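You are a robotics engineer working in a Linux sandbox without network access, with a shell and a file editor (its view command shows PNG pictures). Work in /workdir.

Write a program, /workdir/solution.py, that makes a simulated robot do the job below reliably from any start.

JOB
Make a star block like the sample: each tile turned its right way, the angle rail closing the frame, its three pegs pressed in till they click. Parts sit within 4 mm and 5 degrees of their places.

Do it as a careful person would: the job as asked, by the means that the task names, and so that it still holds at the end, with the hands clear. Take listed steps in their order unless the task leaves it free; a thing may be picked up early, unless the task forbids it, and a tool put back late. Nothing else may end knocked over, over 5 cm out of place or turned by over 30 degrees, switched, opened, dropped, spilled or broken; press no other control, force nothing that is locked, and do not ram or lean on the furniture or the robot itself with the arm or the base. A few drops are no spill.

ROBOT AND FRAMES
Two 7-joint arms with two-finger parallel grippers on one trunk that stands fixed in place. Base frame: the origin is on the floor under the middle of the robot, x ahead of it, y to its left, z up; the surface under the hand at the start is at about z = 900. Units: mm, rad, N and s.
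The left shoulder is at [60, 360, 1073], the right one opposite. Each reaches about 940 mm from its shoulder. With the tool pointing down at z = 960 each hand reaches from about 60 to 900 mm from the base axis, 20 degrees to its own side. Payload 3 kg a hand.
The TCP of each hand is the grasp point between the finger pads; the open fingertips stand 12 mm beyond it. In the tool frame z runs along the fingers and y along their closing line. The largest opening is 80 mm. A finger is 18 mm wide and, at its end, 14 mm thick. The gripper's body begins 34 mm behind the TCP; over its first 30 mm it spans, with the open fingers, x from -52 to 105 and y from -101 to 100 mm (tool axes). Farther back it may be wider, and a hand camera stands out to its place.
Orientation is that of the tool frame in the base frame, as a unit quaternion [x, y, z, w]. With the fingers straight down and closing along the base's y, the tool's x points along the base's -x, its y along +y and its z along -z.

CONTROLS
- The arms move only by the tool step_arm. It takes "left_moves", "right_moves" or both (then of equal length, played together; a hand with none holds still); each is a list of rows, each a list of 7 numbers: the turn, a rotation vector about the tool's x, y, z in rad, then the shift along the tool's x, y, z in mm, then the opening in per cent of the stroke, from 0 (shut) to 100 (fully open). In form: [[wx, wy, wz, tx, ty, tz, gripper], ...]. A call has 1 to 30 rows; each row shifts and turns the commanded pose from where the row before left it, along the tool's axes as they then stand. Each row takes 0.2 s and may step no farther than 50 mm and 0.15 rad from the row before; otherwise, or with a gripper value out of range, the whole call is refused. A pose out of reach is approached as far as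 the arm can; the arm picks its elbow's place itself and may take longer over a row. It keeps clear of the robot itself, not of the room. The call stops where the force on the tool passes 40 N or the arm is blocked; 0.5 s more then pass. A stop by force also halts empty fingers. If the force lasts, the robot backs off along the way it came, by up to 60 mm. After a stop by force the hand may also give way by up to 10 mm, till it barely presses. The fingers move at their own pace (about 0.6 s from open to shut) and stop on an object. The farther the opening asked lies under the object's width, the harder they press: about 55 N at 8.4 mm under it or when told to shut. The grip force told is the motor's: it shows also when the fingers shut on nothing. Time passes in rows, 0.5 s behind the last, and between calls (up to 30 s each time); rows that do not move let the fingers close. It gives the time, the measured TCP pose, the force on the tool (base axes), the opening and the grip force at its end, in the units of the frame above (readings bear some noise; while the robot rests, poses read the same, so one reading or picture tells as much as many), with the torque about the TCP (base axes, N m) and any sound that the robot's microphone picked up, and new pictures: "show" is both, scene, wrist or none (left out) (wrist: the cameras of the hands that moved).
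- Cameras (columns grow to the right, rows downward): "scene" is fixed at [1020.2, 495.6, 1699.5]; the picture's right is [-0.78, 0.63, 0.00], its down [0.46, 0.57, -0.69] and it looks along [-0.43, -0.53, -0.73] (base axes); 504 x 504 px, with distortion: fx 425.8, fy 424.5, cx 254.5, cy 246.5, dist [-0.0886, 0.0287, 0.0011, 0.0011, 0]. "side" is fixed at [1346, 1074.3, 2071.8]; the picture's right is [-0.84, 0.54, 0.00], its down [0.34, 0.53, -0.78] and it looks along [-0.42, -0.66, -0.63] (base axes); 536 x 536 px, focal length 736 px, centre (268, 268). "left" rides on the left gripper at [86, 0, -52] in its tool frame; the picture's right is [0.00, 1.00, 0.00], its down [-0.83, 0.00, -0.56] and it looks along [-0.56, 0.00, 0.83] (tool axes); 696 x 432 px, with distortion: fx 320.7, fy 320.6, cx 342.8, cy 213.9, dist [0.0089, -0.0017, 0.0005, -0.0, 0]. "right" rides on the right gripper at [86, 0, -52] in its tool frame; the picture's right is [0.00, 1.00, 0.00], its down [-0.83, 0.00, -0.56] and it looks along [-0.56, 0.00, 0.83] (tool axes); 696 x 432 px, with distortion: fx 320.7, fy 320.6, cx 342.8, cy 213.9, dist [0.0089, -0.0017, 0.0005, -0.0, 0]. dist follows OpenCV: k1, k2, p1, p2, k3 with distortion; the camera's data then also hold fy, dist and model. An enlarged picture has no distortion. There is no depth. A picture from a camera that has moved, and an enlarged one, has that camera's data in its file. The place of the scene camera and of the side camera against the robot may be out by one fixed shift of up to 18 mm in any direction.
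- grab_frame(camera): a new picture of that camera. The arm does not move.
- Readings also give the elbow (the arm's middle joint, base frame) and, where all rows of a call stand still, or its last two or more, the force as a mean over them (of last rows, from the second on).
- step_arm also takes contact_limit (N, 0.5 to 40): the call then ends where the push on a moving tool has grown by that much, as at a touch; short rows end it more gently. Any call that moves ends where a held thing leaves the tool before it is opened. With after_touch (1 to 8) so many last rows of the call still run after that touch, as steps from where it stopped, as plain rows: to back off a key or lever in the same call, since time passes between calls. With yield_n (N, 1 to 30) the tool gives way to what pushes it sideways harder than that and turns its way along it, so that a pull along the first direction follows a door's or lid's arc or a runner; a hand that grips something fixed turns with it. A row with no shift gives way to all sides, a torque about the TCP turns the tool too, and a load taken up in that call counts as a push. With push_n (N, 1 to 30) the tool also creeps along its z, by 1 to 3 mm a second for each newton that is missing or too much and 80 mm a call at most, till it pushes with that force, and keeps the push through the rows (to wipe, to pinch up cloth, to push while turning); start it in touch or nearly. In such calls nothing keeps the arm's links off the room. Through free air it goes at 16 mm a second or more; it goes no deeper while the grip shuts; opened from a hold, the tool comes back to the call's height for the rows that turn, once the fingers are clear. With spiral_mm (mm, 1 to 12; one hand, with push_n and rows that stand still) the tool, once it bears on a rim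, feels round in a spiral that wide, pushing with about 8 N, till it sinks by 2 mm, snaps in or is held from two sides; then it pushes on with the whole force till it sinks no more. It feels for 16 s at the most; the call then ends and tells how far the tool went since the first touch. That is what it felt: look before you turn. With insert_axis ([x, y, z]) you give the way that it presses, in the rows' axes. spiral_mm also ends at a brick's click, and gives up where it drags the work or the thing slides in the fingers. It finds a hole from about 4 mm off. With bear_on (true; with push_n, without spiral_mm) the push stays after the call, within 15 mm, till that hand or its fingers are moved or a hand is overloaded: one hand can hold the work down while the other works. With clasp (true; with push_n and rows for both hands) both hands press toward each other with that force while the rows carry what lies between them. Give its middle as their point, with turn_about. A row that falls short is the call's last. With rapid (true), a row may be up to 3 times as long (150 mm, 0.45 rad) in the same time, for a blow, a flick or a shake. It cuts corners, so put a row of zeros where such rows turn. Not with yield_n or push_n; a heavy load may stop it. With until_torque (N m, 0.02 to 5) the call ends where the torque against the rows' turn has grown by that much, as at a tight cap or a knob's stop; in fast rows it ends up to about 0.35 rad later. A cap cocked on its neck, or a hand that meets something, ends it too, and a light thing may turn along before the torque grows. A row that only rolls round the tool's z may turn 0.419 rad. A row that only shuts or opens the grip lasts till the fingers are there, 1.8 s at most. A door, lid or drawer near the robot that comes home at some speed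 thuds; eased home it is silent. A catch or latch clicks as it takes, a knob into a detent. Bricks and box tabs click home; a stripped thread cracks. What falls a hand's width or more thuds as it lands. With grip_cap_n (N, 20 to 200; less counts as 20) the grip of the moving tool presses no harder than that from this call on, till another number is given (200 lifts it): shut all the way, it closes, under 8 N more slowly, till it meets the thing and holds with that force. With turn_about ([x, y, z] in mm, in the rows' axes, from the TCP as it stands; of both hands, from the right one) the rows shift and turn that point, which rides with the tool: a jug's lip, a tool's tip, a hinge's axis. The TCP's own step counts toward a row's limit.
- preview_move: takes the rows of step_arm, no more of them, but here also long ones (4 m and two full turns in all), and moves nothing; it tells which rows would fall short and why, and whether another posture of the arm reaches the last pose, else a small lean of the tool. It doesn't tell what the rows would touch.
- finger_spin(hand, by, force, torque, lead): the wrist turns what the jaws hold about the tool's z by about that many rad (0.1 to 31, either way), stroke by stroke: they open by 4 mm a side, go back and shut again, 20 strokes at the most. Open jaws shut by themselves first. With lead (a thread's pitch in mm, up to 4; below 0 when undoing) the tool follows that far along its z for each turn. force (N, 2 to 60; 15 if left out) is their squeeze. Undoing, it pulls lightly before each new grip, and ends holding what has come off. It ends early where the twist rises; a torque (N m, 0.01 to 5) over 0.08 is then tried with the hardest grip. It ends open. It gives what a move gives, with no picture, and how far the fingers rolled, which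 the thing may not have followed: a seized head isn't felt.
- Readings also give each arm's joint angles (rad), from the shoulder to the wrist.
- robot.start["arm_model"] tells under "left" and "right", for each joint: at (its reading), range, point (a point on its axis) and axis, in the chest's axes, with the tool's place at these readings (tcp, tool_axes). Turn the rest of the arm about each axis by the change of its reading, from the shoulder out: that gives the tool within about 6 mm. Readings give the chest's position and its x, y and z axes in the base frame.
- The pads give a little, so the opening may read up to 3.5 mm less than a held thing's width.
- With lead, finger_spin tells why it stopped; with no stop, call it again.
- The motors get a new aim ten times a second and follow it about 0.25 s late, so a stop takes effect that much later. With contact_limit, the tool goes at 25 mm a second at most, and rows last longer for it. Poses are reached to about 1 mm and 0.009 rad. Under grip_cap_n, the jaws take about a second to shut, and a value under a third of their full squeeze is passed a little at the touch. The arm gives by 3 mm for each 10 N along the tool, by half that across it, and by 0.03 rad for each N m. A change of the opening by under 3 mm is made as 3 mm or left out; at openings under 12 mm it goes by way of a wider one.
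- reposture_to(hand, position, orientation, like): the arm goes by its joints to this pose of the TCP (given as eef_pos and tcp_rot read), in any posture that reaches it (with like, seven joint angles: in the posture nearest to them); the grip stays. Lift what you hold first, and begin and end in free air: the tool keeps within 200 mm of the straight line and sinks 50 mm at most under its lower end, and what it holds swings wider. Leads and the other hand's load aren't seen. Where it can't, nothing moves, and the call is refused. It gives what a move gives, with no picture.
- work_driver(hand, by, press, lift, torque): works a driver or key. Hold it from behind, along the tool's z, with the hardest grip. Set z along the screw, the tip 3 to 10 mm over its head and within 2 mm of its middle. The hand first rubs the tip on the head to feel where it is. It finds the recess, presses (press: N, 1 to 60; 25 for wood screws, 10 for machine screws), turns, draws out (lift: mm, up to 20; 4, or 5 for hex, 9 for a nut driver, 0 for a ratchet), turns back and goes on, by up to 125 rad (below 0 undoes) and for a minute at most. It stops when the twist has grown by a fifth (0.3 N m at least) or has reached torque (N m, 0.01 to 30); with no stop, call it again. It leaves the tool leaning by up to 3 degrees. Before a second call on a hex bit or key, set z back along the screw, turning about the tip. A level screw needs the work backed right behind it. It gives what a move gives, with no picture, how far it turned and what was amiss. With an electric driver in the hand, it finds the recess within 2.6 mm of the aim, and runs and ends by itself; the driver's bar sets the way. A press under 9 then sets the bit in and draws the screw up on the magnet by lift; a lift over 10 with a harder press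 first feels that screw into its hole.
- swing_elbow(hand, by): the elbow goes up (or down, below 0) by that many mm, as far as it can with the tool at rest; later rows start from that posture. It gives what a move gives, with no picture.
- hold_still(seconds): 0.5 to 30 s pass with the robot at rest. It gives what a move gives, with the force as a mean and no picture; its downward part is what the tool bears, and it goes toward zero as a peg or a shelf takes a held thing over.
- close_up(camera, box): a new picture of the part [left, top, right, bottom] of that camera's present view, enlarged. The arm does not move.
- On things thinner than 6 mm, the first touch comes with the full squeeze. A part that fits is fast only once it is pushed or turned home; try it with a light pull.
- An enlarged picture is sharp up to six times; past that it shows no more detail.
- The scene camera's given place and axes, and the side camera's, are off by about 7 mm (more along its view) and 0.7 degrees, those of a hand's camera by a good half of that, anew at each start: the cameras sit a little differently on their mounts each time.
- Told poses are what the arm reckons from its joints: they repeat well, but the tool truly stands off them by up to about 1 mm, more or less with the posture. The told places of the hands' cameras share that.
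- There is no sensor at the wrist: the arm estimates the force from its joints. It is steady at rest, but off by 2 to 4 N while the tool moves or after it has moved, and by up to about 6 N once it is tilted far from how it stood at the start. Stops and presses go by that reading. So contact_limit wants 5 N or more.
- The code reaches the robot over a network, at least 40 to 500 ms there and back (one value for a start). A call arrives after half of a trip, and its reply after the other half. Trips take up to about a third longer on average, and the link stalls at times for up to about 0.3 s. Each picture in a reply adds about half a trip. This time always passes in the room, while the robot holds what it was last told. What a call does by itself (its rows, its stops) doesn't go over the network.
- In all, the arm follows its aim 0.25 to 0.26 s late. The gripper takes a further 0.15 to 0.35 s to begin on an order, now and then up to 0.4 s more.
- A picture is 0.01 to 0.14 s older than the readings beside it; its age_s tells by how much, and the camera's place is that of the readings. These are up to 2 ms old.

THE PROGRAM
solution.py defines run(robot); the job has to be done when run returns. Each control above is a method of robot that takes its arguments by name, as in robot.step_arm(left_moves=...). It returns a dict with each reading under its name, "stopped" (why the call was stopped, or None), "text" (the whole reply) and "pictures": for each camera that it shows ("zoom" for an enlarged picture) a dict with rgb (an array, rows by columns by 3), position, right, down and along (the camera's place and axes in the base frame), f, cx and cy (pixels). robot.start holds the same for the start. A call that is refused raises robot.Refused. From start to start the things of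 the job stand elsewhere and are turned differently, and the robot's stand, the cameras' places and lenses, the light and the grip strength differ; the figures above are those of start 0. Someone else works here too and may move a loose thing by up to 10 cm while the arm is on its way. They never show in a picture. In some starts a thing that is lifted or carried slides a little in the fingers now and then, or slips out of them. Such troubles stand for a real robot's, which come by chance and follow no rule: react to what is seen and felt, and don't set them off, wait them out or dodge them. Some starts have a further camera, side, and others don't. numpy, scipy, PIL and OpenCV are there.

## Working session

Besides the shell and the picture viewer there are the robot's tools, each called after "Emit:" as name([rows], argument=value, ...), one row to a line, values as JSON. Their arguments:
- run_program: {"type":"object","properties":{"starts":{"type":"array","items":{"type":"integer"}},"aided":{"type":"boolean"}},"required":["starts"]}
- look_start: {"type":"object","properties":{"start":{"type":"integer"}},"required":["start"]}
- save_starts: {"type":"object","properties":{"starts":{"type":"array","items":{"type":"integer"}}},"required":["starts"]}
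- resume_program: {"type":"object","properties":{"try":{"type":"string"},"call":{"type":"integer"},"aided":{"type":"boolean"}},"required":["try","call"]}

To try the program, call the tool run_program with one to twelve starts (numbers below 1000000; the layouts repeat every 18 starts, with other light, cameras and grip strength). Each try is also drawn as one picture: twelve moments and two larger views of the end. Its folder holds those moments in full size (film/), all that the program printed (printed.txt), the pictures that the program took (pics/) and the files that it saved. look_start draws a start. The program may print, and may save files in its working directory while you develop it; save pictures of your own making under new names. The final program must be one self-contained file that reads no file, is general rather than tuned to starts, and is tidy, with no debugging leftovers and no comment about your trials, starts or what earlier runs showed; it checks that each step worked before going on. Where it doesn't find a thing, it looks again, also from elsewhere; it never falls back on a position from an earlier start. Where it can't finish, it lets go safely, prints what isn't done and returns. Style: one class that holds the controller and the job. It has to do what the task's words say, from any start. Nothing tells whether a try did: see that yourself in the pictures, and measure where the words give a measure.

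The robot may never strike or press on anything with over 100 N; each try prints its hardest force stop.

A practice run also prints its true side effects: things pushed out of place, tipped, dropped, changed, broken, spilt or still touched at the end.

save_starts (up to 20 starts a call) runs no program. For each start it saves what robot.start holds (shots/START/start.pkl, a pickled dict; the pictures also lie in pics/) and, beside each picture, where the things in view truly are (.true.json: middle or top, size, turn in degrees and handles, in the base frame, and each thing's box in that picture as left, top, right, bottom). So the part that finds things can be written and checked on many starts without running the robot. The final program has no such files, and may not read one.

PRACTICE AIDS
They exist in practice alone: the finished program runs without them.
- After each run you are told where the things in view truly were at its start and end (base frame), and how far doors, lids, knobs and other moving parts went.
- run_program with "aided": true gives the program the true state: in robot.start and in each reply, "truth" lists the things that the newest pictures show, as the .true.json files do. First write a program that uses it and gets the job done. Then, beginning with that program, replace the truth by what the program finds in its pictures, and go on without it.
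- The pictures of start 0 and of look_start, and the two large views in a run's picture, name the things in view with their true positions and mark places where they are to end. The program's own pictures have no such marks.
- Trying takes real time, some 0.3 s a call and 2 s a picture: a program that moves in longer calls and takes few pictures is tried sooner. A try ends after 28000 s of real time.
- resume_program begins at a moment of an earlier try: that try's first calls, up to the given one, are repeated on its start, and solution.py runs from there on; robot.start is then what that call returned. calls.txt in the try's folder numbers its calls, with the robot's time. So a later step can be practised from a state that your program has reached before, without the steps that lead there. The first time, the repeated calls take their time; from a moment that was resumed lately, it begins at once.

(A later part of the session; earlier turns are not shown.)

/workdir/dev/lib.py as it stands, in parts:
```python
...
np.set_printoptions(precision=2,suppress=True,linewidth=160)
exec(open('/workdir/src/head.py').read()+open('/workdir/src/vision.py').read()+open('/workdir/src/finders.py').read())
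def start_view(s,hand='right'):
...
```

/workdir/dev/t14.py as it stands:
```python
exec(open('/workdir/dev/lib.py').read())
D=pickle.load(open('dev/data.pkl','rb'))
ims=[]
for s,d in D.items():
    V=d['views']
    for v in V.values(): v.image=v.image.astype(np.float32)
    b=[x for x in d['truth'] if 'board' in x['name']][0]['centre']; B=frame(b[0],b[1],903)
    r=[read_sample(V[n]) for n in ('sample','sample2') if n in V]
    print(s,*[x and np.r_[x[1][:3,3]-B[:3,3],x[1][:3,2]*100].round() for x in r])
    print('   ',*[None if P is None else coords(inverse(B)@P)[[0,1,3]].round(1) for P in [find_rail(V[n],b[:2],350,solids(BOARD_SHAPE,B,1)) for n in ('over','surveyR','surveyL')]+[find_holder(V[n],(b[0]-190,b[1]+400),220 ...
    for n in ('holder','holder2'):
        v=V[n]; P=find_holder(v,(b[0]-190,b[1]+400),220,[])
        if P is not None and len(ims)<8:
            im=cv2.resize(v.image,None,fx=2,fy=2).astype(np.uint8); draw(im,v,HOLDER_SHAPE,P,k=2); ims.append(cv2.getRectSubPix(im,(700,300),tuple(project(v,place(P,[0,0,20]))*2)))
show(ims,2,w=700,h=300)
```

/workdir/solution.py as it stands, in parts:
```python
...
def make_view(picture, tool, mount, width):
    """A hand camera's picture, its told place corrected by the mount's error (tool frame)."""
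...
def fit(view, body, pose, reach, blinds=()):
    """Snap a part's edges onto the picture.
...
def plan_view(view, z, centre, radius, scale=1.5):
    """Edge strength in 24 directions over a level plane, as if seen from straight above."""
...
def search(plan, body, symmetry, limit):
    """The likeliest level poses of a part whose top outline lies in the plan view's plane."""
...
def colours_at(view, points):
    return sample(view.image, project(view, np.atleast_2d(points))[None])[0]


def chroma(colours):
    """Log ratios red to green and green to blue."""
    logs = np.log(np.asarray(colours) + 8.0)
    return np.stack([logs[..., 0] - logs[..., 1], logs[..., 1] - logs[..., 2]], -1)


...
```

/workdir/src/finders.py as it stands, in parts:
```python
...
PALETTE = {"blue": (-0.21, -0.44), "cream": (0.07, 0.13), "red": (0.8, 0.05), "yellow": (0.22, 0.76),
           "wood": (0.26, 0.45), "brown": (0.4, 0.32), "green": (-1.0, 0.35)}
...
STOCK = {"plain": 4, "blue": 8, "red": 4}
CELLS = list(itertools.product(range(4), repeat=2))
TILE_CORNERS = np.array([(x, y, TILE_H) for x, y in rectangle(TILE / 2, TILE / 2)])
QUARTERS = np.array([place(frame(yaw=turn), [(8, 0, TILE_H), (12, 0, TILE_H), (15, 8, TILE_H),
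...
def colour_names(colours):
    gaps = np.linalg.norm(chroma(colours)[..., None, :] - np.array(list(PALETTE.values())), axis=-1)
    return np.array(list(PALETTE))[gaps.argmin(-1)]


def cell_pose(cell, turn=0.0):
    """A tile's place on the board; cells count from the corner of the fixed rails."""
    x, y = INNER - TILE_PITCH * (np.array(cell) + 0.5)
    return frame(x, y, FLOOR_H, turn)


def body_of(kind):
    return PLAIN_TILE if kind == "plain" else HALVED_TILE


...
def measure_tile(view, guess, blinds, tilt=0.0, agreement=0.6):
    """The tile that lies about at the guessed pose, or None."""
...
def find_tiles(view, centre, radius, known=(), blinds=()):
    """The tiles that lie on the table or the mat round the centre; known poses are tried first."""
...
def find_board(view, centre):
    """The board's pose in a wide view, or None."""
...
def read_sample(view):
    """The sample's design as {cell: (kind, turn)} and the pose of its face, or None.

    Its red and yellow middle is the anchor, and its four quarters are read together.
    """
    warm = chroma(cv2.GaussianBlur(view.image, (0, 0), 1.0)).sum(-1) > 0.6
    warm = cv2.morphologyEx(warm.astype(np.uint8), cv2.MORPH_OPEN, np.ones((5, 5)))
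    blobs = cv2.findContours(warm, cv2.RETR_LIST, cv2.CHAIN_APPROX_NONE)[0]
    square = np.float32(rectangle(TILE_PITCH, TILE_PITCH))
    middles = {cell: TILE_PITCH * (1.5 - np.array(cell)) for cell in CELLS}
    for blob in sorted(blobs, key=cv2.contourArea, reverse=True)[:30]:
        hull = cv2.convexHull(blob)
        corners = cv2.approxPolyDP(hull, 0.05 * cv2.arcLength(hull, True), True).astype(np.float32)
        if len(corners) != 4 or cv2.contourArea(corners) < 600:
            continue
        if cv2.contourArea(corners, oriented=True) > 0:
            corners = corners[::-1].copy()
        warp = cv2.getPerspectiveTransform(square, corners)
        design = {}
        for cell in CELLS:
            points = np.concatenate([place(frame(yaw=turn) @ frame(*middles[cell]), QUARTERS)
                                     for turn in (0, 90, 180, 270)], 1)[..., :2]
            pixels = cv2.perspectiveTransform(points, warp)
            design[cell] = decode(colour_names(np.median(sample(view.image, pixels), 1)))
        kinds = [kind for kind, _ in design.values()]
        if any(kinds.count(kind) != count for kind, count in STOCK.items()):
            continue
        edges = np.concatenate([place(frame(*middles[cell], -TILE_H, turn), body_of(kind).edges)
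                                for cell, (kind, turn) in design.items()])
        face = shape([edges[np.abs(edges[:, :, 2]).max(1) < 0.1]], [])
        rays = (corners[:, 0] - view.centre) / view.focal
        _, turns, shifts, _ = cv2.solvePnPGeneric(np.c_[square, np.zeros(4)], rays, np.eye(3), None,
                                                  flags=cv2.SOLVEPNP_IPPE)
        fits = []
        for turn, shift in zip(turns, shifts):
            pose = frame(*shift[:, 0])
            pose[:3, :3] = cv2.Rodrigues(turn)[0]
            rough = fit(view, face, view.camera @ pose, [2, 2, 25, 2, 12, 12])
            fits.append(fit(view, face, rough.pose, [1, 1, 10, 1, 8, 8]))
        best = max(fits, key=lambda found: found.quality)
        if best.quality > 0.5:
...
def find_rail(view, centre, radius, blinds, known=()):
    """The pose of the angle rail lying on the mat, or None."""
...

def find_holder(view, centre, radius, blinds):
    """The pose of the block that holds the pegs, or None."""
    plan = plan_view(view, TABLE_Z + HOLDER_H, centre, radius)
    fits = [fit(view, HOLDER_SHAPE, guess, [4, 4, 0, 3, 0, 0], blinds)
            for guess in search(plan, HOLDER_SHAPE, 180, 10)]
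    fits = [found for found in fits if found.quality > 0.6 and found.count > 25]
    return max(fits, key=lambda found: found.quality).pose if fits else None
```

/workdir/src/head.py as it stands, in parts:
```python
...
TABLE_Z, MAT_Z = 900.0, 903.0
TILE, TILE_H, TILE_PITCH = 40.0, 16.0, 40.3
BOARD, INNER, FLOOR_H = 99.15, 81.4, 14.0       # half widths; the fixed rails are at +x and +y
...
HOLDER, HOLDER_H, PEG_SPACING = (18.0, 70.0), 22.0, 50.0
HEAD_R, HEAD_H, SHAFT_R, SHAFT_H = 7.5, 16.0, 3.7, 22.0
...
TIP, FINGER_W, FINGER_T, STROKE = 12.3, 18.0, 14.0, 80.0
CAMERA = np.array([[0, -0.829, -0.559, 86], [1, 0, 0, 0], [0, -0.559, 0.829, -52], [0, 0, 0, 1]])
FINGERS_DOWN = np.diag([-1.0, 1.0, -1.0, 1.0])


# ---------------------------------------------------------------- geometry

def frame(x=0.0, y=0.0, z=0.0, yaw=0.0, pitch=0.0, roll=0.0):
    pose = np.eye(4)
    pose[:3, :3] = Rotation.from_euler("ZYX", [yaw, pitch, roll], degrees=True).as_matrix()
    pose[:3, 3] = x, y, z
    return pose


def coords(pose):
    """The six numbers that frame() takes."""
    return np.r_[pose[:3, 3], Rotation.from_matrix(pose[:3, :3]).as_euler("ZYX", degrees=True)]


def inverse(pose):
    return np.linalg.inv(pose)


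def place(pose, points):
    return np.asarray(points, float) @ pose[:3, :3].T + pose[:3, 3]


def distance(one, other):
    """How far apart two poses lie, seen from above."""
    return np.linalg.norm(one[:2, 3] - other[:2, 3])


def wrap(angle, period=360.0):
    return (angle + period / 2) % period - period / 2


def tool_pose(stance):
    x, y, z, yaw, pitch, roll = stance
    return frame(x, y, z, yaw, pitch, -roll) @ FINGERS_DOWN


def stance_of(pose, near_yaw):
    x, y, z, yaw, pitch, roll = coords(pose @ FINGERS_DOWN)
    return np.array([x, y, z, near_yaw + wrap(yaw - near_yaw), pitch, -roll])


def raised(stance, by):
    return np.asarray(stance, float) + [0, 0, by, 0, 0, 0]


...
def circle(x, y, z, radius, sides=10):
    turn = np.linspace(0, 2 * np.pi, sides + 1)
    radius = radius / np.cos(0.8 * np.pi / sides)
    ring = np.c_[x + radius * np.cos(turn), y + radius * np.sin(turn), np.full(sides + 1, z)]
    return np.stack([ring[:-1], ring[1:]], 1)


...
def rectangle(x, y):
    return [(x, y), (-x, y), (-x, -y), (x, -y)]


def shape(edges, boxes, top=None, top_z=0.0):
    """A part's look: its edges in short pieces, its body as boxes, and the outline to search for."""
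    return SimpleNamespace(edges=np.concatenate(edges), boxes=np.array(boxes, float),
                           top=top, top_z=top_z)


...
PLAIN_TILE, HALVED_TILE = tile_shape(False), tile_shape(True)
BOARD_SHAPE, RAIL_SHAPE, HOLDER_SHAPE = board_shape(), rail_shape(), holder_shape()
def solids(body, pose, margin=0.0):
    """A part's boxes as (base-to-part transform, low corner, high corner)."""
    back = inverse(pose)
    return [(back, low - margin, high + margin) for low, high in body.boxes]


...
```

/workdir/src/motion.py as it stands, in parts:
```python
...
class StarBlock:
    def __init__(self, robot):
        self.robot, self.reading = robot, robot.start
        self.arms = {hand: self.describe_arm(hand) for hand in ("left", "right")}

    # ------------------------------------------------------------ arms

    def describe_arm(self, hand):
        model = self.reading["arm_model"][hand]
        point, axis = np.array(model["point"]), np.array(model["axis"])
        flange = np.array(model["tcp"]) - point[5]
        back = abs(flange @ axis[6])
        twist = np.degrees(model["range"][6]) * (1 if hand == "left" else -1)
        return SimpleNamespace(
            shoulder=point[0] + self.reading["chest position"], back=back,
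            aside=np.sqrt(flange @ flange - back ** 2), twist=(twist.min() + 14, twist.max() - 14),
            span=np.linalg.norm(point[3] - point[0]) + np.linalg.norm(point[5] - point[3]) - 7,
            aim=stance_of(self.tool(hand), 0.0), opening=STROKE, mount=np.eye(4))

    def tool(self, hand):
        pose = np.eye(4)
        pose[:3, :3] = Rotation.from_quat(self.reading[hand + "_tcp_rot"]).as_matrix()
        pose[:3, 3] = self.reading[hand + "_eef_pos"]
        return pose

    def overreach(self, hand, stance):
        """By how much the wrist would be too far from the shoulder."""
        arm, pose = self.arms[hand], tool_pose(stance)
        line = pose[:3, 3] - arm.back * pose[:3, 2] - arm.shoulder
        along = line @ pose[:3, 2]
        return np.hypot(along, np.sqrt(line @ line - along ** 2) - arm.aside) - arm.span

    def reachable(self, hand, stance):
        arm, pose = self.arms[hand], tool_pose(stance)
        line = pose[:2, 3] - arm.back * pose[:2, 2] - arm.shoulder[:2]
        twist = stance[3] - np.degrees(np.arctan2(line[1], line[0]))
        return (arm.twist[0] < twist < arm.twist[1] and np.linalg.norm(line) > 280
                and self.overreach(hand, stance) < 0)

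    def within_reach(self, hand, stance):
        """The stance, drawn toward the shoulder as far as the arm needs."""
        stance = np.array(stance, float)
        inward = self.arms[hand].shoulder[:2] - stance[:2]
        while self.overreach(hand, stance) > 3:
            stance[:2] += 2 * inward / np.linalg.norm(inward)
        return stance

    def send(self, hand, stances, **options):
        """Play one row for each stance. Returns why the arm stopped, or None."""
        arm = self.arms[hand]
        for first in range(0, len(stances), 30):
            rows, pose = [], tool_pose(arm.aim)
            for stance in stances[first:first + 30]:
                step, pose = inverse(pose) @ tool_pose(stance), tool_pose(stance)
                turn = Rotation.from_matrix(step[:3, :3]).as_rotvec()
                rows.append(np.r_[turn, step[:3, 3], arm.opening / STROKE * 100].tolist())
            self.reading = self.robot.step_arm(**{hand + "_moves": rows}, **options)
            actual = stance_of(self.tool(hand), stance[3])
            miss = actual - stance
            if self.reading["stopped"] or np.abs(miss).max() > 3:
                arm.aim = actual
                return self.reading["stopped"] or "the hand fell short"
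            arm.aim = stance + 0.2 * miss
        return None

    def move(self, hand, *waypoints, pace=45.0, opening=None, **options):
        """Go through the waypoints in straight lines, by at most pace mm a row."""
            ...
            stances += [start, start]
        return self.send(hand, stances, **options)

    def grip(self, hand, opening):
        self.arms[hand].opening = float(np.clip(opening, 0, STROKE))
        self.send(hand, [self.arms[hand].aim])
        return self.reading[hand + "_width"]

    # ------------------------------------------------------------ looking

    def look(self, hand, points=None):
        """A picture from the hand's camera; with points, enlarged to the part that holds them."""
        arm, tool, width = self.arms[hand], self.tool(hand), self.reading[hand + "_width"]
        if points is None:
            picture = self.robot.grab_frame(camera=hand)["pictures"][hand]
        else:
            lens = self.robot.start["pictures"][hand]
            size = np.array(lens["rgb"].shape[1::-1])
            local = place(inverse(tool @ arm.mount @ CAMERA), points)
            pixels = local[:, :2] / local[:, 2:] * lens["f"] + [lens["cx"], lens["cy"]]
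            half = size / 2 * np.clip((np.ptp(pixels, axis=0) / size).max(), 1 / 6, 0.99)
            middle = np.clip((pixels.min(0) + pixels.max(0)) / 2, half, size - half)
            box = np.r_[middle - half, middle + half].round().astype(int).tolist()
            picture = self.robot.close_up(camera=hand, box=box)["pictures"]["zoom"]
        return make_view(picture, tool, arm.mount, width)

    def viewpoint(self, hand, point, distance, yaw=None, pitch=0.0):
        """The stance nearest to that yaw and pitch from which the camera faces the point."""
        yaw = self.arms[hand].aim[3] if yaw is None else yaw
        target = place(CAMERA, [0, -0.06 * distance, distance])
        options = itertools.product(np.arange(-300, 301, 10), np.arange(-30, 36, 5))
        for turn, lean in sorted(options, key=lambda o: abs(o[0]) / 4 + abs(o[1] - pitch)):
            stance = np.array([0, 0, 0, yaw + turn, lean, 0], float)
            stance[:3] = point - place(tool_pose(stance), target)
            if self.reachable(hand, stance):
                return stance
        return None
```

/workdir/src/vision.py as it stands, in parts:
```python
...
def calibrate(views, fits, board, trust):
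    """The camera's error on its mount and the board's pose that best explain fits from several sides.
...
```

View /workdir/dev/a.png

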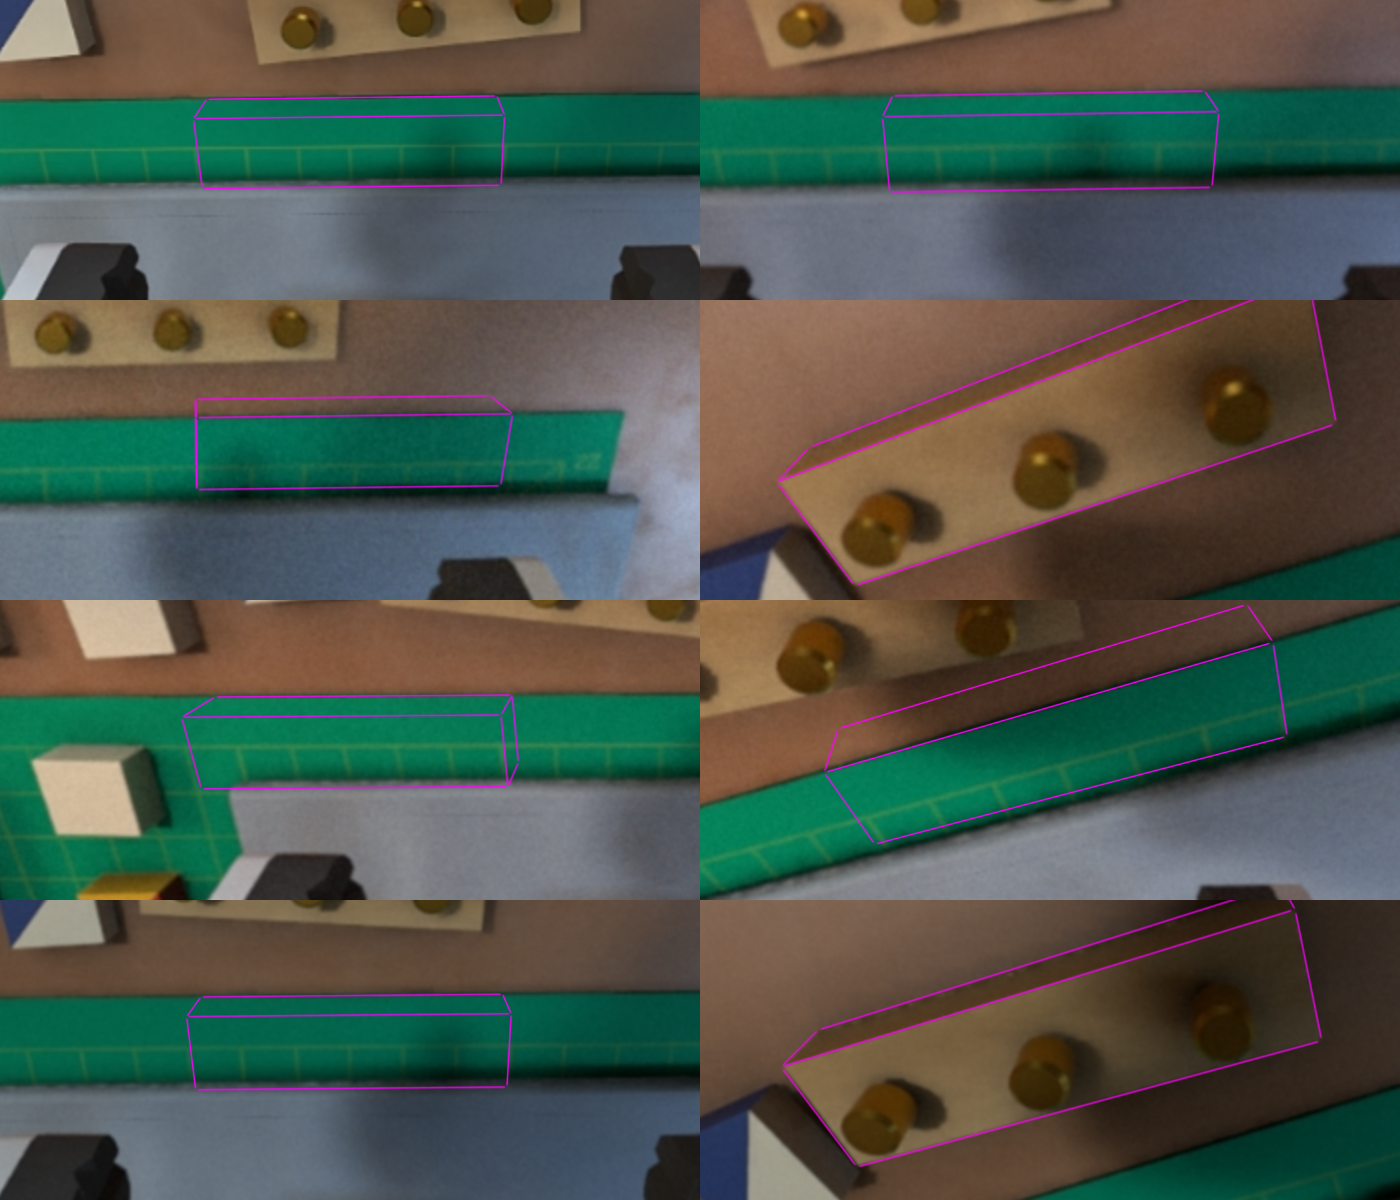

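```bash
cd /workdir && python3 - <<'EOF'
f=open('src/finders.py').read()
i=f.index('def find_holder')
f=f[:i]+'''def find_holder(view, centre, radius, blinds):
    """The pose of the block that holds the pegs, or None."""
    plan = plan_view(view, TABLE_Z + HOLDER_H, centre, radius)
    heads = [(0, k * PEG_SPACING, HOLDER_H + HEAD_H - 3) for k in (-1, 0, 1)]
    between = [(x, k * PEG_SPACING, HOLDER_H) for x in (-12, 0, 12) for k in (-0.5, 0.5)]
    fits = []
    for guess in search(plan, HOLDER_SHAPE, 180, 150):
        brass, wood = (colour_names(colours_at(view, place(guess, spots))) for spots in (heads, between))
        if np.sum(brass == "yellow") >= 2 and np.isin(wood, ["wood", "brown", "cream"]).mean() > 0.6:
            fits.append(fit(view, HOLDER_SHAPE, guess, [4, 4, 0, 3, 0, 0], blinds))
    fits = [found for found in fits if found.quality > 0.45 and found.count > 20]
    return max(fits, key=lambda found: found.quality).pose if fits else None
'''
open('src/finders.py','w').write(f)
h=open('src/head.py').read()
h+='''

def hand_points(width):
    """Points on the hand's underside in the tool frame, and the room that each needs."""
    half = width / 2
    rungs = [(half, TIP), (half + FINGER_T / 2, TIP), (half + FINGER_T, TIP), (half + FINGER_T, -6),
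             (half + 20, -14), (half + 29, -26)]
    fingers = [(x, side * y, z) for x in (-9, 0, 9) for side in (1, -1) for y, z in rungs]
    body = [*itertools.product((-22, 0, 22), np.linspace(-101, 101, 15), [-34]),
            *itertools.product((-30, 30), (-101, 101), (-60, -100)),
            *itertools.product((-52, -37), (-22, 0, 22), [-45]),
            *itertools.product((66, 86, 106), (-20, 0, 20), (-38, -70))]
    return np.array(fingers + body, float), np.repeat([1.0, 5.0], [len(fingers), len(body)])


def lowest(lean):
    """How far the fingertips of a leaning hand reach below the TCP."""
    return TIP * np.cos(np.radians(lean)) + FINGER_W / 2 * abs(np.sin(np.radians(lean)))
'''
open('src/head.py','w').write(h)
m=open('src/motion.py').read()
m=m.replace('''        self.arms = {hand: self.describe_arm(hand) for hand in ("left", "right")}
''','''        self.arms = {hand: self.describe_arm(hand) for hand in ("left", "right")}
        self.hand = None                # the hand at work; the other one is parked
        self.board = self.rail = self.holder = self.design = None
        self.fixtures = []              # solids that the hands keep away from
        self.tiles = []                 # loose tiles
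        self.vacated = []               # places from which a tile was taken
        self.laid = {}                  # cell: the tile's pose on the board
''')
m=m.replace("opening=STROKE, mount=np.eye(4))","opening=STROKE, mount=np.eye(4), balance=np.ones(3))")
m=m.replace("arm.mount, width)","arm.mount, arm.balance, width)")
m=m.replace('''    def within_reach(''','''    def stance_for(self, hand, pose):
        """The stance in which the arm reaches this pose of the tool, or None."""
        stance = stance_of(pose, np.mean(self.arms[hand].twist))
        for turns in (0, 360, -360):
            if self.reachable(hand, stance + [0, 0, 0, turns, 0, 0]):
                return stance + [0, 0, 0, turns, 0, 0]
        return None

    def within_reach(''')
m=m.replace('''    # ------------------------------------------------------------ looking
''','''    def parts(self, but=None):
        """The solids of everything that lies on and round the board."""
        bodies = [(PLAIN_TILE, self.board @ pose) for pose in self.laid.values()]
        bodies += [(PLAIN_TILE, tile.pose) for tile in self.tiles]
        bodies += [(BOARD_SHAPE, self.board), (RAIL_SHAPE, self.rail), (HOLDER_SHAPE, self.holder)]
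        return [solid for body, pose in bodies if pose is not None and pose is not but
                for solid in solids(body, pose)]

    def clearance(self, stance, opening, but=None):
        """The spare room of a hand that comes down to this stance."""
        points, needs = hand_points(opening)
        points = place(tool_pose(stance), points)
        gaps = points[:, 2] - TABLE_Z + 1
        for back, low, high in self.parts(but) + self.fixtures:
            local = place(back, points)
            gaps = np.minimum(gaps, np.maximum((local - high).max(1), (low - local)[:, :2].max(1)))
        return (gaps - needs).min()

    def travel(self, hand, goal, floor=OVERHEAD, **options):
        """Go to a stance, crossing no lower than floor and turning where there is room."""
        start, opening = self.arms[hand].aim, self.arms[hand].opening
        first, last = (self.within_reach(hand, raised(end, max(0, floor - end[2]))) for end in (start, goal))
        ways = [[first, last], [first, np.r_[last[:3], first[3:]], last],
                [first, np.r_[first[:3], last[3:]], last]]
        if self.board is not None:
            middle = place(self.board, [-100, -50, max(first[2], last[2]) - MAT_Z])
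            ways.append([first, np.r_[middle, first[3:]], np.r_[middle, last[3:]], last])
        ways = [[self.within_reach(hand, stance) for stance in way] for way in ways]

        def room(way):
            return min(0.0, *(self.clearance(a + (b - a) * k / 10, opening)
                              for a, b in zip(way, way[1:]) for k in range(1, 10)))

        way = ways[0] if room(ways[0]) == 0 else max(ways, key=room)
        way = [b for a, b in zip([start, *way], [*way, goal]) if np.abs(b - a).max() > 0.5]
        return self.move(hand, *way, **options) if way else None

    def use(self, hand):
        """Make this the working hand and park the other one."""
        if hand != self.hand:
            self.park("left" if hand == "right" else "right")
            self.hand = hand

    def park(self, hand):
        side = 1 if hand == "left" else -1
        aim = self.arms[hand].aim
        above = self.within_reach(hand, raised(aim, max(0, 1080 - aim[2])))
        self.move(hand, above, [450, side * 250, 1220, 0, 0, 0], [330, side * 520, 1250, 0, 0, 0])

    # ------------------------------------------------------------ looking
''')
m=m.replace('''            if self.reachable(hand, stance):
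                return stance
        return None
''','''            if self.reachable(hand, stance) and self.clearance(stance, STROKE) > 5:
                return stance
        return None

    def inspect(self, hand, point, distance, yaw=0.0, pitch=15.0, radius=None):
        """Look at a point from that far away, enlarging a square of the radius if one is given."""
        stance = self.viewpoint(hand, point, distance, yaw, pitch)
        if stance is not None:
            self.travel(hand, stance)
        return self.look(hand, radius and point + [(x, y, 0) for x, y in rectangle(radius, radius)])
''')
m=m.replace("point, distance,","point, away,").replace("-0.06 * distance, distance]","-0.06 * away, away]")
open('src/motion.py','w').write(m)
h=open('src/head.py').read()
h=h.replace('''FINGERS_DOWN = np.diag([-1.0, 1.0, -1.0, 1.0])
''','''FINGERS_DOWN = np.diag([-1.0, 1.0, -1.0, 1.0])
OVERHEAD = 965.0                                # the TCP's height at which a load clears all parts
LEANS = sorted(range(-30, 46, 5), key=abs)
''')
open('src/head.py','w').write(h)
EOF
cat > src/job.py <<'EOF'

    # ------------------------------------------------------------ getting to know the scene

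    def locate_board(self):
        """Find the board in a wide view and calibrate the right camera on it."""
        self.use("right")
        for x, y, yaw in ((540, -175, 0), (500, -50, 20), (500, -300, 0), (450, 100, 30), (420, -175, 0)):
            self.travel("right", np.array([x, y, 1260, yaw, 15, 0.0]))
            self.board = find_board(self.look("right"), (x + 160, y))
            if self.board is not None and self.calibrate_camera("right", 20.0):
                return
        raise RuntimeError("I can't find the board")

    def calibrate_camera(self, hand, trust):
        """Learn the camera's true place on the hand and its colour cast from views of the board."""
        arm, views, fits = self.arms[hand], [], []
        side = 1 if hand == "right" else -1
        for yaw, pitch, away in ((0, 25, 300), (0, -15, 260), (90, 10, 280), (180, 25, 300)):
            view = self.inspect(hand, place(self.board, [0, 0, FLOOR_H]), away, side * yaw, pitch, 118)
            found = fit(view, BOARD_SHAPE, self.board, [12, 12, 14, 2, 0, 0])
            found = fit(view, BOARD_SHAPE, found.pose, [3, 3, 3, 1, 1.5, 1.5])
            self.note("cal", hand, arm.aim, found.quality)  #DBG
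            if found.quality > 0.65:
                views.append(view)
                fits.append(found)
        if len(views) < 3:
            return False
        mount, board, spread = calibrate(views, fits, self.board, trust)
        self.note("mount", hand, coords(inverse(CAMERA) @ mount @ CAMERA), coords(board), spread)  #DBG
        if spread > 1.0:
            return False
        floor = place(fits[0].pose, list(itertools.product(range(-70, 71, 10), range(-70, 71, 10), [FLOOR_H])))
        red, blue = np.median(chroma(colours_at(views[0], floor)), 0) - PALETTE["wood"]
        arm.mount, arm.balance = mount, arm.balance * np.exp([-red, 0, blue])
        self.board = frame(*board[:2, 3], MAT_Z, coords(board)[3])
        return True

    def study_sample(self):
        """Read the design off the sample, and keep the hands away from that side of the table."""
        for x, y, yaw in ((60, -360, -70), (60, -300, -50), (300, 0, 0), (60, 360, 70)):
            view = self.inspect("right", place(self.board, [x, y, 90]), 470, yaw, -25)
            found = read_sample(view)
            if found is None:
                continue
            closer = read_sample(self.look("right", place(found[1], rectangle_at(150))))
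            if closer is not None and closer[0] == found[0]:
                self.design, face = closer
                self.fixtures.append((inverse(face), np.array([-104, -104, -200]), np.array([104, 104, 17])))
                self.note("sample", "".join(k[0] + str(t // 90) for k, t in self.design.values()))  #DBG
                return
        raise RuntimeError("I can't read the sample")

    def wanted(self, kind):
        """How many tiles of a kind are still to be laid."""
        return sum(self.design[cell][0] == kind for cell in CELLS if cell not in self.laid)

    def note_tiles(self, view, centre, radius):
        """Bring the list of loose tiles up to date with a view. Returns those seen in it."""
        known = [tile.pose for tile in self.tiles if np.linalg.norm(tile.pose[:2, 3] - centre[:2]) < radius]
        blinds = solids(BOARD_SHAPE, self.board)
        blinds += [solid for pose in self.laid.values() for solid in solids(PLAIN_TILE, self.board @ pose)]
        seen = [tile for tile in find_tiles(view, centre, radius, known, blinds) if self.within_area(tile.pose)]
        self.tiles = seen + [tile for tile in self.tiles
                             if all(distance(tile.pose, other.pose) > 0.85 * TILE for other in seen)]
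        return seen

    def within_area(self, pose):
        """Whether a loose thing could lie here: off the board and clear of the fixtures."""
        on_board = np.abs(place(inverse(self.board), pose[:3, 3])[:2]).max() < BOARD + 15
        return not on_board and not any(np.all((low < place(back, pose[:3, 3])) & (place(back, pose[:3, 3]) < high))
                                        for back, low, high in self.fixtures)

    def survey(self):
        """Look round the board till all tiles that are still wanted, the rail and the pegs are found."""
        self.use("right")
        self.tiles = []
        for x, y, away, yaw in ((-60, -150, 370, 0), (-90, 190, 370, 20), (-190, 380, 330, 30), (30, 130, 300, 0),
                                (30, -190, 300, 0), (-200, -150, 300, 0), (-200, 130, 300, 0)):
            point = place(self.board, [x, y, 0])
            view = self.inspect("right", point, away, yaw)
            self.note_tiles(view, point, 340)
            if self.rail is None:
                self.rail = find_rail(view, point, 340, solids(BOARD_SHAPE, self.board, 1))
            if self.holder is None:
                self.holder = find_holder(view, point, 340, [])
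            good = [tile.kind for tile in self.tiles if tile.quality > 0.75]
            self.note("survey", x, y, len(self.tiles), len(good), self.rail is not None, self.holder is not None)  #DBG
            if (all(good.count(kind) >= self.wanted(kind) for kind in STOCK)
                    and self.rail is not None and self.holder is not None):
                break
        ranked = sorted(self.tiles, key=lambda tile: -tile.quality)
        self.tiles = [tile for k, tile in enumerate(ranked) if tile.quality > 0.8
                      or sum(other.kind == tile.kind for other in ranked[:k]) < self.wanted(tile.kind)]

    def view_board(self, blinds=()):
        """Look down on the board and measure anew where it lies."""
        view = self.inspect(self.hand, place(self.board, [0, 0, FLOOR_H]), 250, 0, 20, 125)
        found = fit(view, BOARD_SHAPE, self.board, [6, 6, 0, 3, 0, 0], [*self.parts(self.board), *blinds])
        self.note("board", found.quality, coords(inverse(self.board) @ found.pose)[[0, 1, 3]])  #DBG
        if found.quality < 0.55:
            raise RuntimeError("I have lost sight of the board")
        self.board = found.pose
        return view

    # ------------------------------------------------------------ handling

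    def holds(self, hand, tile):
        """The ways to take a tile, each with its hold (the tool's pose in the tile's frame)."""
        for lean, side in itertools.product(LEANS, (0, 90, 180, 270)):
            back = 24 * np.sin(np.radians(lean))
            hold = frame(yaw=side) @ tool_pose([back, 0, 4 + lowest(lean), 0, lean, 0])
            stance = self.stance_for(hand, tile.pose @ hold)
            opening = stance is not None and self.widest_opening(stance, tile.pose)
            if opening:
                cost = abs(lean) / 4 + (58 - opening) / 3 + 10 * max(0, 0.8 - tile.quality)
                yield SimpleNamespace(hand=hand, tile=tile, hold=hold, stance=stance, cost=cost)

    def widest_opening(self, stance, pose):
        return next((opening for opening in (58, 52, 48, 45) if self.clearance(stance, opening, pose) > 0.5), None)

    def setting(self, hand, hold, cell, turn):
        """Where to set a held tile down: short of its cell, with room for the finger between."""
        goal = cell_pose(cell, turn)
        axis = int(np.argmax(np.abs((goal @ hold)[:2, 1])))
        ahead, aside = np.eye(3)[axis], np.eye(3)[1 - axis]
        for gap in (19, 31, 43, 55, 67):
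            guided = gap < 35 or cell[1 - axis] == 0
            pose = frame(*(-gap * ahead - (0.3 if guided else 1.5) * aside)) @ goal
            stance = self.stance_for(hand, self.board @ pose @ hold)
            if stance is not None and pose[axis, 3] > 16 - BOARD and self.clearance(stance, 44) > 0:
                return SimpleNamespace(pose=pose, stance=stance, axis=axis, gap=gap, turn=turn,
                                       aside=self.board[:3, :3] @ aside)
        return None

    def direct_way(self, tiles, cell):
        """The best way for the right hand to bring one of the tiles to the cell, or None."""
        kind, turn = self.design[cell]
        options = [way for tile in tiles for way in self.holds("right", tile)]
        best, least = None, np.inf
        for way in sorted(options, key=lambda way: way.cost):
            for each in (0, 90, 180, 270) if kind == "plain" else [turn]:
                setting = way.cost < least and self.setting("right", way.hold, cell, each)
                if setting:
                    cost = way.cost + (setting.gap - 19) / 12 + abs(setting.stance[3] - way.stance[3]) / 200
                    if cost < least:
                        best, least, way.turn = way, cost, each
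        return best

    def fetch(self, tiles, cell):
        """Move a tile that can't be laid from where it is to a free place from which it can."""
        places = sorted(self.vacated, key=lambda pose: distance(pose, self.board @ frame(-200, -50)))
        options = [way for hand in ("right", "left") for tile in tiles for way in self.holds(hand, tile)]
        for way in sorted(options, key=lambda way: way.cost + (way.hand == "left")):
            for spot, turn in itertools.product(places, (0, 45, -45, 90, -90, 135, -135, 180)):
                moved = SimpleNamespace(**vars(way.tile))
                moved.pose = frame(*spot[:3, 3], coords(way.tile.pose)[3] + turn)
                stance = self.stance_for(way.hand, moved.pose @ way.hold)
                if (stance is None or self.clearance(stance, 48) < 2 or not self.vacant(spot)
                        or not self.direct_way([moved], cell)):
                    continue
                self.note("fetch", way.hand, way.stance, stance)  #DBG
                if self.take(way):
                    self.travel(way.hand, raised(stance, 35))
                    hold = self.check_hold(way)
                    if hold is not None:
                        self.set_down(way.hand, stance_of(moved.pose @ hold, stance[3]), 48)
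                        self.tiles.append(moved)
                return True
        return False

    def vacant(self, pose):
        """Whether a tile could be set down here, turned any way."""
        ring = place(pose, circle(0, 0, 1, 31, 16)[:, 0])
        return not any(np.any(np.all((low < place(back, ring)) & (place(back, ring) < high + 30), 1) if False else
                              np.all((low[:2] < place(back, ring)[:, :2]) & (place(back, ring)[:, :2] < high[:2]), 1))
                       for back, low, high in self.parts()) and all(distance(pose, t.pose) > 45 for t in self.tiles)

    def take(self, way):
        """Look at the tile from close by and pick it up. Returns whether it is in the hand."""
        hand, tile = way.hand, way.tile
        self.use(hand)
        self.travel(hand, stance_of(tool_pose(way.stance) @ frame(z=-75), way.stance[3]), opening=58)
        seen = self.note_tiles(self.look(hand), tile.pose[:3, 3], 140)
        self.tiles = [other for other in self.tiles if other is not tile]
        fresh = next((other for other in seen if other.kind == tile.kind and distance(other.pose, tile.pose) < 10), None)
        self.note("take", hand, tile.kind, way.stance, fresh and coords(inverse(tile.pose) @ fresh.pose)[:4], fresh and fresh.quality)  #DBG
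        if fresh is None:
            return False
        turn = coords(inverse(fresh.pose) @ tile.pose)[3]
        if tile.kind == "plain":
            fresh.pose = fresh.pose @ frame(yaw=turn - wrap(turn, 90))
        elif abs(turn) > 20:
            return False
        stance = stance_of(fresh.pose @ way.hold, way.stance[3])
        opening = self.widest_opening(stance, fresh.pose)
        if opening is None or self.overreach(hand, stance) > 5:
            return False
        self.move(hand, self.within_reach(hand, raised(stance, 20)), opening=opening)
        stopped = self.move(hand, stance, contact_limit=10)
        held = not stopped and abs(self.grip(hand, TILE - 8.4) - TILE + 1) < 3.5
        self.note("  grasp", opening, stopped, self.reading[hand + "_width"], self.reading[hand + "_grip_force"])  #DBG
        if held:
            self.tiles = [other for other in self.tiles if other is not fresh]
            self.vacated.append(fresh.pose)
        else:
            self.grip(hand, opening)
        self.move(hand, self.within_reach(hand, raised(self.arms[hand].aim, 25)), pace=15)
        return held

    def check_hold(self, way):
        """The hold as it now is, for a tile can slide in the fingers; None if the tile is gone."""
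        hand = way.hand
        if self.reading[hand + "_width"] < TILE - 5:
            self.note("SLIP", self.reading[hand + "_width"], self.arms[hand].aim)  #DBG
            return None
        view = self.look(hand)
        side = frame(yaw=90 * round(coords(way.hold @ FINGERS_DOWN)[3] / 90))
        found = fit(view, PLAIN_TILE, view.tool @ inverse(way.hold) @ side, [8, 1.5, 7, 0, 12, 0])
        slide = coords(inverse(side) @ way.hold @ inverse(view.tool) @ found.pose)
        self.note("  hold", found.quality, found.count, slide)  #DBG
        if found.quality < 0.6:
            return way.hold
        slide[[1, 3, 5]] = 0
        slide[4] *= abs(slide[4]) > 2.5
        return side @ inverse(frame(*slide)) @ inverse(side) @ way.hold

    def set_down(self, hand, stance, opening, aside=np.zeros(3)):
        """Lower the load beside its place, slide it over by aside, let go and lift the hand."""
        beside = stance - np.r_[aside, 0, 0, 0]
        self.move(hand, self.within_reach(hand, raised(beside, 22)))
        stopped = self.move(hand, raised(beside, 1.5), raised(stance, 1.5), raised(stance, 0.3), contact_limit=8)
        self.note("  down", stopped, stance_of(self.tool(hand), stance[3]) - stance, self.reading[hand + "_ft_force"])  #DBG
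        if stopped and self.arms[hand].aim[2] > stance[2] + 6:
            self.move(hand, self.within_reach(hand, raised(beside, 35)))
            return False
        self.grip(hand, opening)
        self.move(hand, self.within_reach(hand, raised(self.arms[hand].aim, 26)), pace=15)
        return True

    def push(self, point, ahead, run, but=None):
        """With the flank of the shut fingers, push over the last run mm up to the point.

        The point's height is that of the fingertips.
        """
        hand, heading = self.hand, np.degrees(np.arctan2(ahead[1], ahead[0]))
        tips = np.array([(x, y, z) for x, y in rectangle(FINGER_W / 2, FINGER_T) for z in (TIP, TIP - 8)])
        options = []
        for lean, yaw in itertools.product((0, 5, -5, 10, -10, 15, -15, 20, -20), (-90, 90)):
            for pitch, roll in ((lean, 0), (0, lean)):
                pose = tool_pose([0, 0, 0, heading + yaw, pitch, roll])
                corners = place(pose, tips)
                pose[:3, 3] = point - (corners @ ahead).max() * ahead - [0, 0, corners[:, 2].min()]
                end = self.stance_for(hand, pose)
                if end is not None:
                    options.append((abs(lean) + abs(end[3] - self.arms[hand].aim[3]) / 30, len(options), end))
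        for _, _, end in sorted(options):
            start = end - np.r_[run * ahead, 0, 0, 0]
            if self.clearance(start, 0, but) < 0 or self.clearance(end, 0, but) < 0:
                continue
            self.travel(hand, raised(start, 20), floor=start[2] + 20, opening=0)
            stopped = self.move(hand, start, contact_limit=8) or self.move(hand, end, contact_limit=12)
            self.note("  push", end, stopped, stance_of(self.tool(hand), end[3]) - end, self.reading[hand + "_ft_force"])  #DBG
            back = self.arms[hand].aim - np.r_[3 * ahead, 0, 0, 0]
            self.move(hand, back, self.within_reach(hand, raised(back, 30)))
            return not stopped
        self.note("  no push", point, ahead)  #DBG
        return False

    # ------------------------------------------------------------ the tiles

    def push_tile(self, pose, cell, axis, extra=0.0):
        """Push the tile at this pose on the board along one axis into its cell."""
        goal = cell_pose(cell)[:3, 3]
        point = pose[:3, 3] + [0, 0, 4]
        point[axis] = goal[axis] - TILE / 2 + extra
        run = point[axis] - place(pose, TILE_CORNERS)[:, axis].min() + 5
        return self.push(place(self.board, point), self.board[:3, axis], run)

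    def seat(self, cell, pose, turn):
        """Check the tile that should be in the cell and nudge it home. Returns whether it is there."""
        kind, goal = self.design[cell][0], cell_pose(cell, turn)
        for attempt in range(5):
            view = self.view_board(solids(PLAIN_TILE, self.board @ pose, 3))
            rough = fit(view, body_of(kind), self.board @ pose, [9, 9, 0, 10, 0, 0], self.parts())
            tile = measure_tile(view, rough.pose, self.parts())
            if tile is None or tile.kind != kind:
                self.note("  NOT SEATED", rough.quality, coords(inverse(self.board) @ rough.pose))  #DBG
                return False
            pose = inverse(self.board) @ tile.pose
            short, askew = (goal - pose)[:2, 3], wrap(coords(inverse(goal) @ pose)[3], 90 if kind == "plain" else 360)
            self.note("  seat", cell, short, askew, tile.quality)  #DBG
            if abs(askew) > 30:
                return False
            if short.max() < (1.3 if attempt < 2 else 2.5) and abs(askew) < (2 if attempt < 2 else 4):
                self.laid[cell] = pose
                return True
            axis = int(np.argmax(short))
            self.push_tile(pose, cell, axis, 0.4 * (attempt + 1))
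            pose[axis, 3] = goal[axis, 3]
        return False

    def lay(self, cell):
        kind, surveyed = self.design[cell][0], False
        for _ in range(10):
            tiles = [tile for tile in self.tiles if tile.kind == kind]
            way = self.direct_way(tiles, cell)
            if way is None:
                if not self.fetch(tiles, cell):
                    if surveyed:
                        break
                    self.survey()
                    surveyed = True
                continue
            if not self.take(way):
                continue
            setting = self.setting("right", way.hold, cell, way.turn)
            self.travel("right", self.within_reach("right", raised(setting.stance, 30)))
            hold = self.check_hold(way)
            if hold is None:
                continue
            setting = self.setting("right", hold, cell, way.turn) or setting
            if not self.set_down("right", setting.stance, 44, 4 * setting.aside):
                raise RuntimeError("a tile won't go down")
            self.push_tile(setting.pose, cell, setting.axis)
            if self.seat(cell, cell_pose(cell, way.turn), way.turn):
                return
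        raise RuntimeError(f"I can't get a {kind} tile into row {cell[0] + 1}, column {cell[1] + 1}")

    # ------------------------------------------------------------ the whole job

    def work(self):
        self.locate_board()
        self.fixtures.append((inverse(self.board), np.array([-165, -700, 0]), np.array([400, -342, 300])))
        self.study_sample()
        self.use("left")
        if not self.calibrate_camera("left", 0.7):
            raise RuntimeError("I can't calibrate the left camera")
        self.survey()
        for cell in CELLS:
            self.lay(cell)


def run(robot):
    job = StarBlock(robot)
    try:
        job.work()
    except RuntimeError as trouble:
        print("Not done:", trouble)
    job.park(job.hand)
EOF
python3 - <<'EOF'
j=open('/workdir/src/job.py').read()
a=j.index("        ring = place(pose, circle(0, 0, 1, 31"); b=j.index("    def take(")
j=j[:a]+'''        spots = place(pose, [(x, y, 0) for x in range(-30, 31, 10) for y in range(-30, 31, 10)])
        return not any(np.all((low < local)[:, :2] & (local < high)[:, :2], 1).any()
                       for back, low, high in self.parts() for local in [place(back, spots)])

'''+j[b:]
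j=j.replace("place(found[1], rectangle_at(150))","place(found[1], square(150))")
open('/workdir/src/job.py','w').write(j)
h=open('/workdir/src/head.py').read()
h=h.replace('''def shape(''','''def square(half, z=0.0):
    return np.array([(x, y, z) for x, y in rectangle(half, half)])


def shape(''')
open('/workdir/src/head.py','w').write(h)
m=open('/workdir/src/motion.py').read()
m=m.replace("point + [(x, y, 0) for x, y in rectangle(radius, radius)]","point + square(radius)")
m=m.replace("        return make_view(picture, tool, arm.mount, arm.balance, width)","        self.keep(picture, tool, arm, width)  #DBG\n        return make_view(picture, tool, arm.mount, arm.balance, width)")
m=m.replace("            if self.reading[\"stopped\"] or np.abs(miss).max() > 3:\n","            if self.reading[\"stopped\"] or np.abs(miss).max() > 3:\n                self.note('STOP', hand, self.reading['stopped'], stance, miss, self.reading['text'][:300])  #DBG\n")
open('/workdir/src/motion.py','w').write(m)
f=open('/workdir/src/finders.py').read()
f=f.replace("np.array([(x, y, TILE_H) for x, y in rectangle(TILE / 2, TILE / 2)])","square(TILE / 2, TILE_H)")
f=f.replace("    square = np.float32(rectangle(TILE_PITCH, TILE_PITCH))\n","    anchor = np.float32(square(TILE_PITCH))\n").replace("getPerspectiveTransform(square,","getPerspectiveTransform(anchor[:, :2].copy(),").replace("solvePnPGeneric(np.c_[square, np.zeros(4)], rays, np.eye(3), None,\n                                                  flags","solvePnPGeneric(anchor, rays, np.eye(3), None, flags")
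open('/workdir/src/finders.py','w').write(f)
EOF
cat > dev/debug.py <<'EOF'


def _fmt(x):
    if isinstance(x, (float, np.floating)): return "%.2f" % x
    if isinstance(x, (np.ndarray, list)):
        try: return "[" + " ".join("%.1f" % v for v in np.ravel(x)) + "]"
        except Exception: pass
    return str(x)
def _note(self, *a):
    with open("log.txt", "a") as f:
        f.write("%5.0f p%d c%d " % (self.reading["time_s"], getattr(self, "npic", 0) - 1, getattr(self.robot, "ncall", 0)) + " ".join(_fmt(x) for x in a) + "\n")
def _keep(self, picture, tool, arm, width):
    import pickle
    self.npic = getattr(self, "npic", 0) + 1
    p = {k: v for k, v in picture.items() if k != "rgb"}
    st = {k: getattr(self, k) for k in vars(self) if k not in ("robot", "reading")}
    with open("views.pk", "ab") as f: pickle.dump((p, tool, arm.mount, arm.balance, width, st, getattr(self.robot, "ncall", 0)), f)
StarBlock.note, StarBlock.keep = _note, _keep
class _Count:
    def __init__(self, robot): self.r, self.ncall, self.start, self.Refused = robot, 0, robot.start, robot.Refused
    def __getattr__(self, name):
        f = getattr(self.r, name)
        def call(**k):
            self.ncall += 1
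            out = f(**k)
            snd = [l for l in out.get("text", "").split("\n") if "sound" in l.lower() or "heard" in l.lower()]
            if snd:
                with open("log.txt", "a") as g: g.write("      c%d SOUND %s\n" % (self.ncall, snd))
            return out
        return call
_run = run
def run(robot):
    import traceback, time
    t = time.process_time()
    try: _run(_Count(robot))
    except Exception: print(traceback.format_exc()[-900:])
    print("cpu %.0f" % (time.process_time() - t))
EOF
cat > dev/build.py <<'EOF'
import sys,os
src=''.join(open(f'/workdir/src/{n}.py').read() for n in ('head','vision','finders','motion','job'))
if 'final' in sys.argv:
    src=''.join(l for l in src.splitlines(True) if '#DBG' not in l)
else:
    src+=open('/workdir/dev/debug.py').read()
    for extra in sys.argv[1:]: src+=open(extra).read()
compile(src,'solution.py','exec')
open('/workdir/solution.py','w').write(src); print(len(src.splitlines()),'lines')
EOF
python3 dev/build.py && python3 dev/t14.py | cut -c1-200 | awk 'NR%2==0{print substr($0,60)}'
```

```text
1178 lines
.8   90. ] [-191.1  450.8    6.5] [-190.6  452.4    6.3] [-191.   452.3    6.4]
144.3   89.7] [-190.5  398.5   10.4] [-192.3  399.    10.7] [-192.1  398.9   10.7]
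142.3   90.3] [-193.6  387.7    4.9] [-191.5  388.2    4.5] [-191.2  388.7    4.5]
143.    89.7] [-192.1  435.4    1.4] [-193.2  434.9    1.5] [-193.1  435.1    1.4]
2.7  428.     0.9] [-213.   427.2    1. ] [-212.6  427.2    0.8]
143.6   89.9] [-200.5  402.4  174.4] [-201.1  402.7  174.1] [-200.7  402.5  174.2]
145.    89.3] [-196.8  410.8  176.8] [-199.7  409.8  177.2] [-199.8  409.5  177.2]
144.1   89.6] [-208.8  389.8    2.7] [-209.8  389.4    3.1] [-209.6  389.5    3. ]
141.9   90.1] [-189.5  389.6    5.8] [-187.9  390.7    5.5] [-187.9  390.8    5.5]
144.7   90.2] [-210.5  388.3    4.5] [-210.2  391.4    4.2] [-209.7  391.7    4.2]
145.9   89.8] [-196.   426.    10.5] [-197.   426.6   10.8] [-197.1  426.9   10.7]
```

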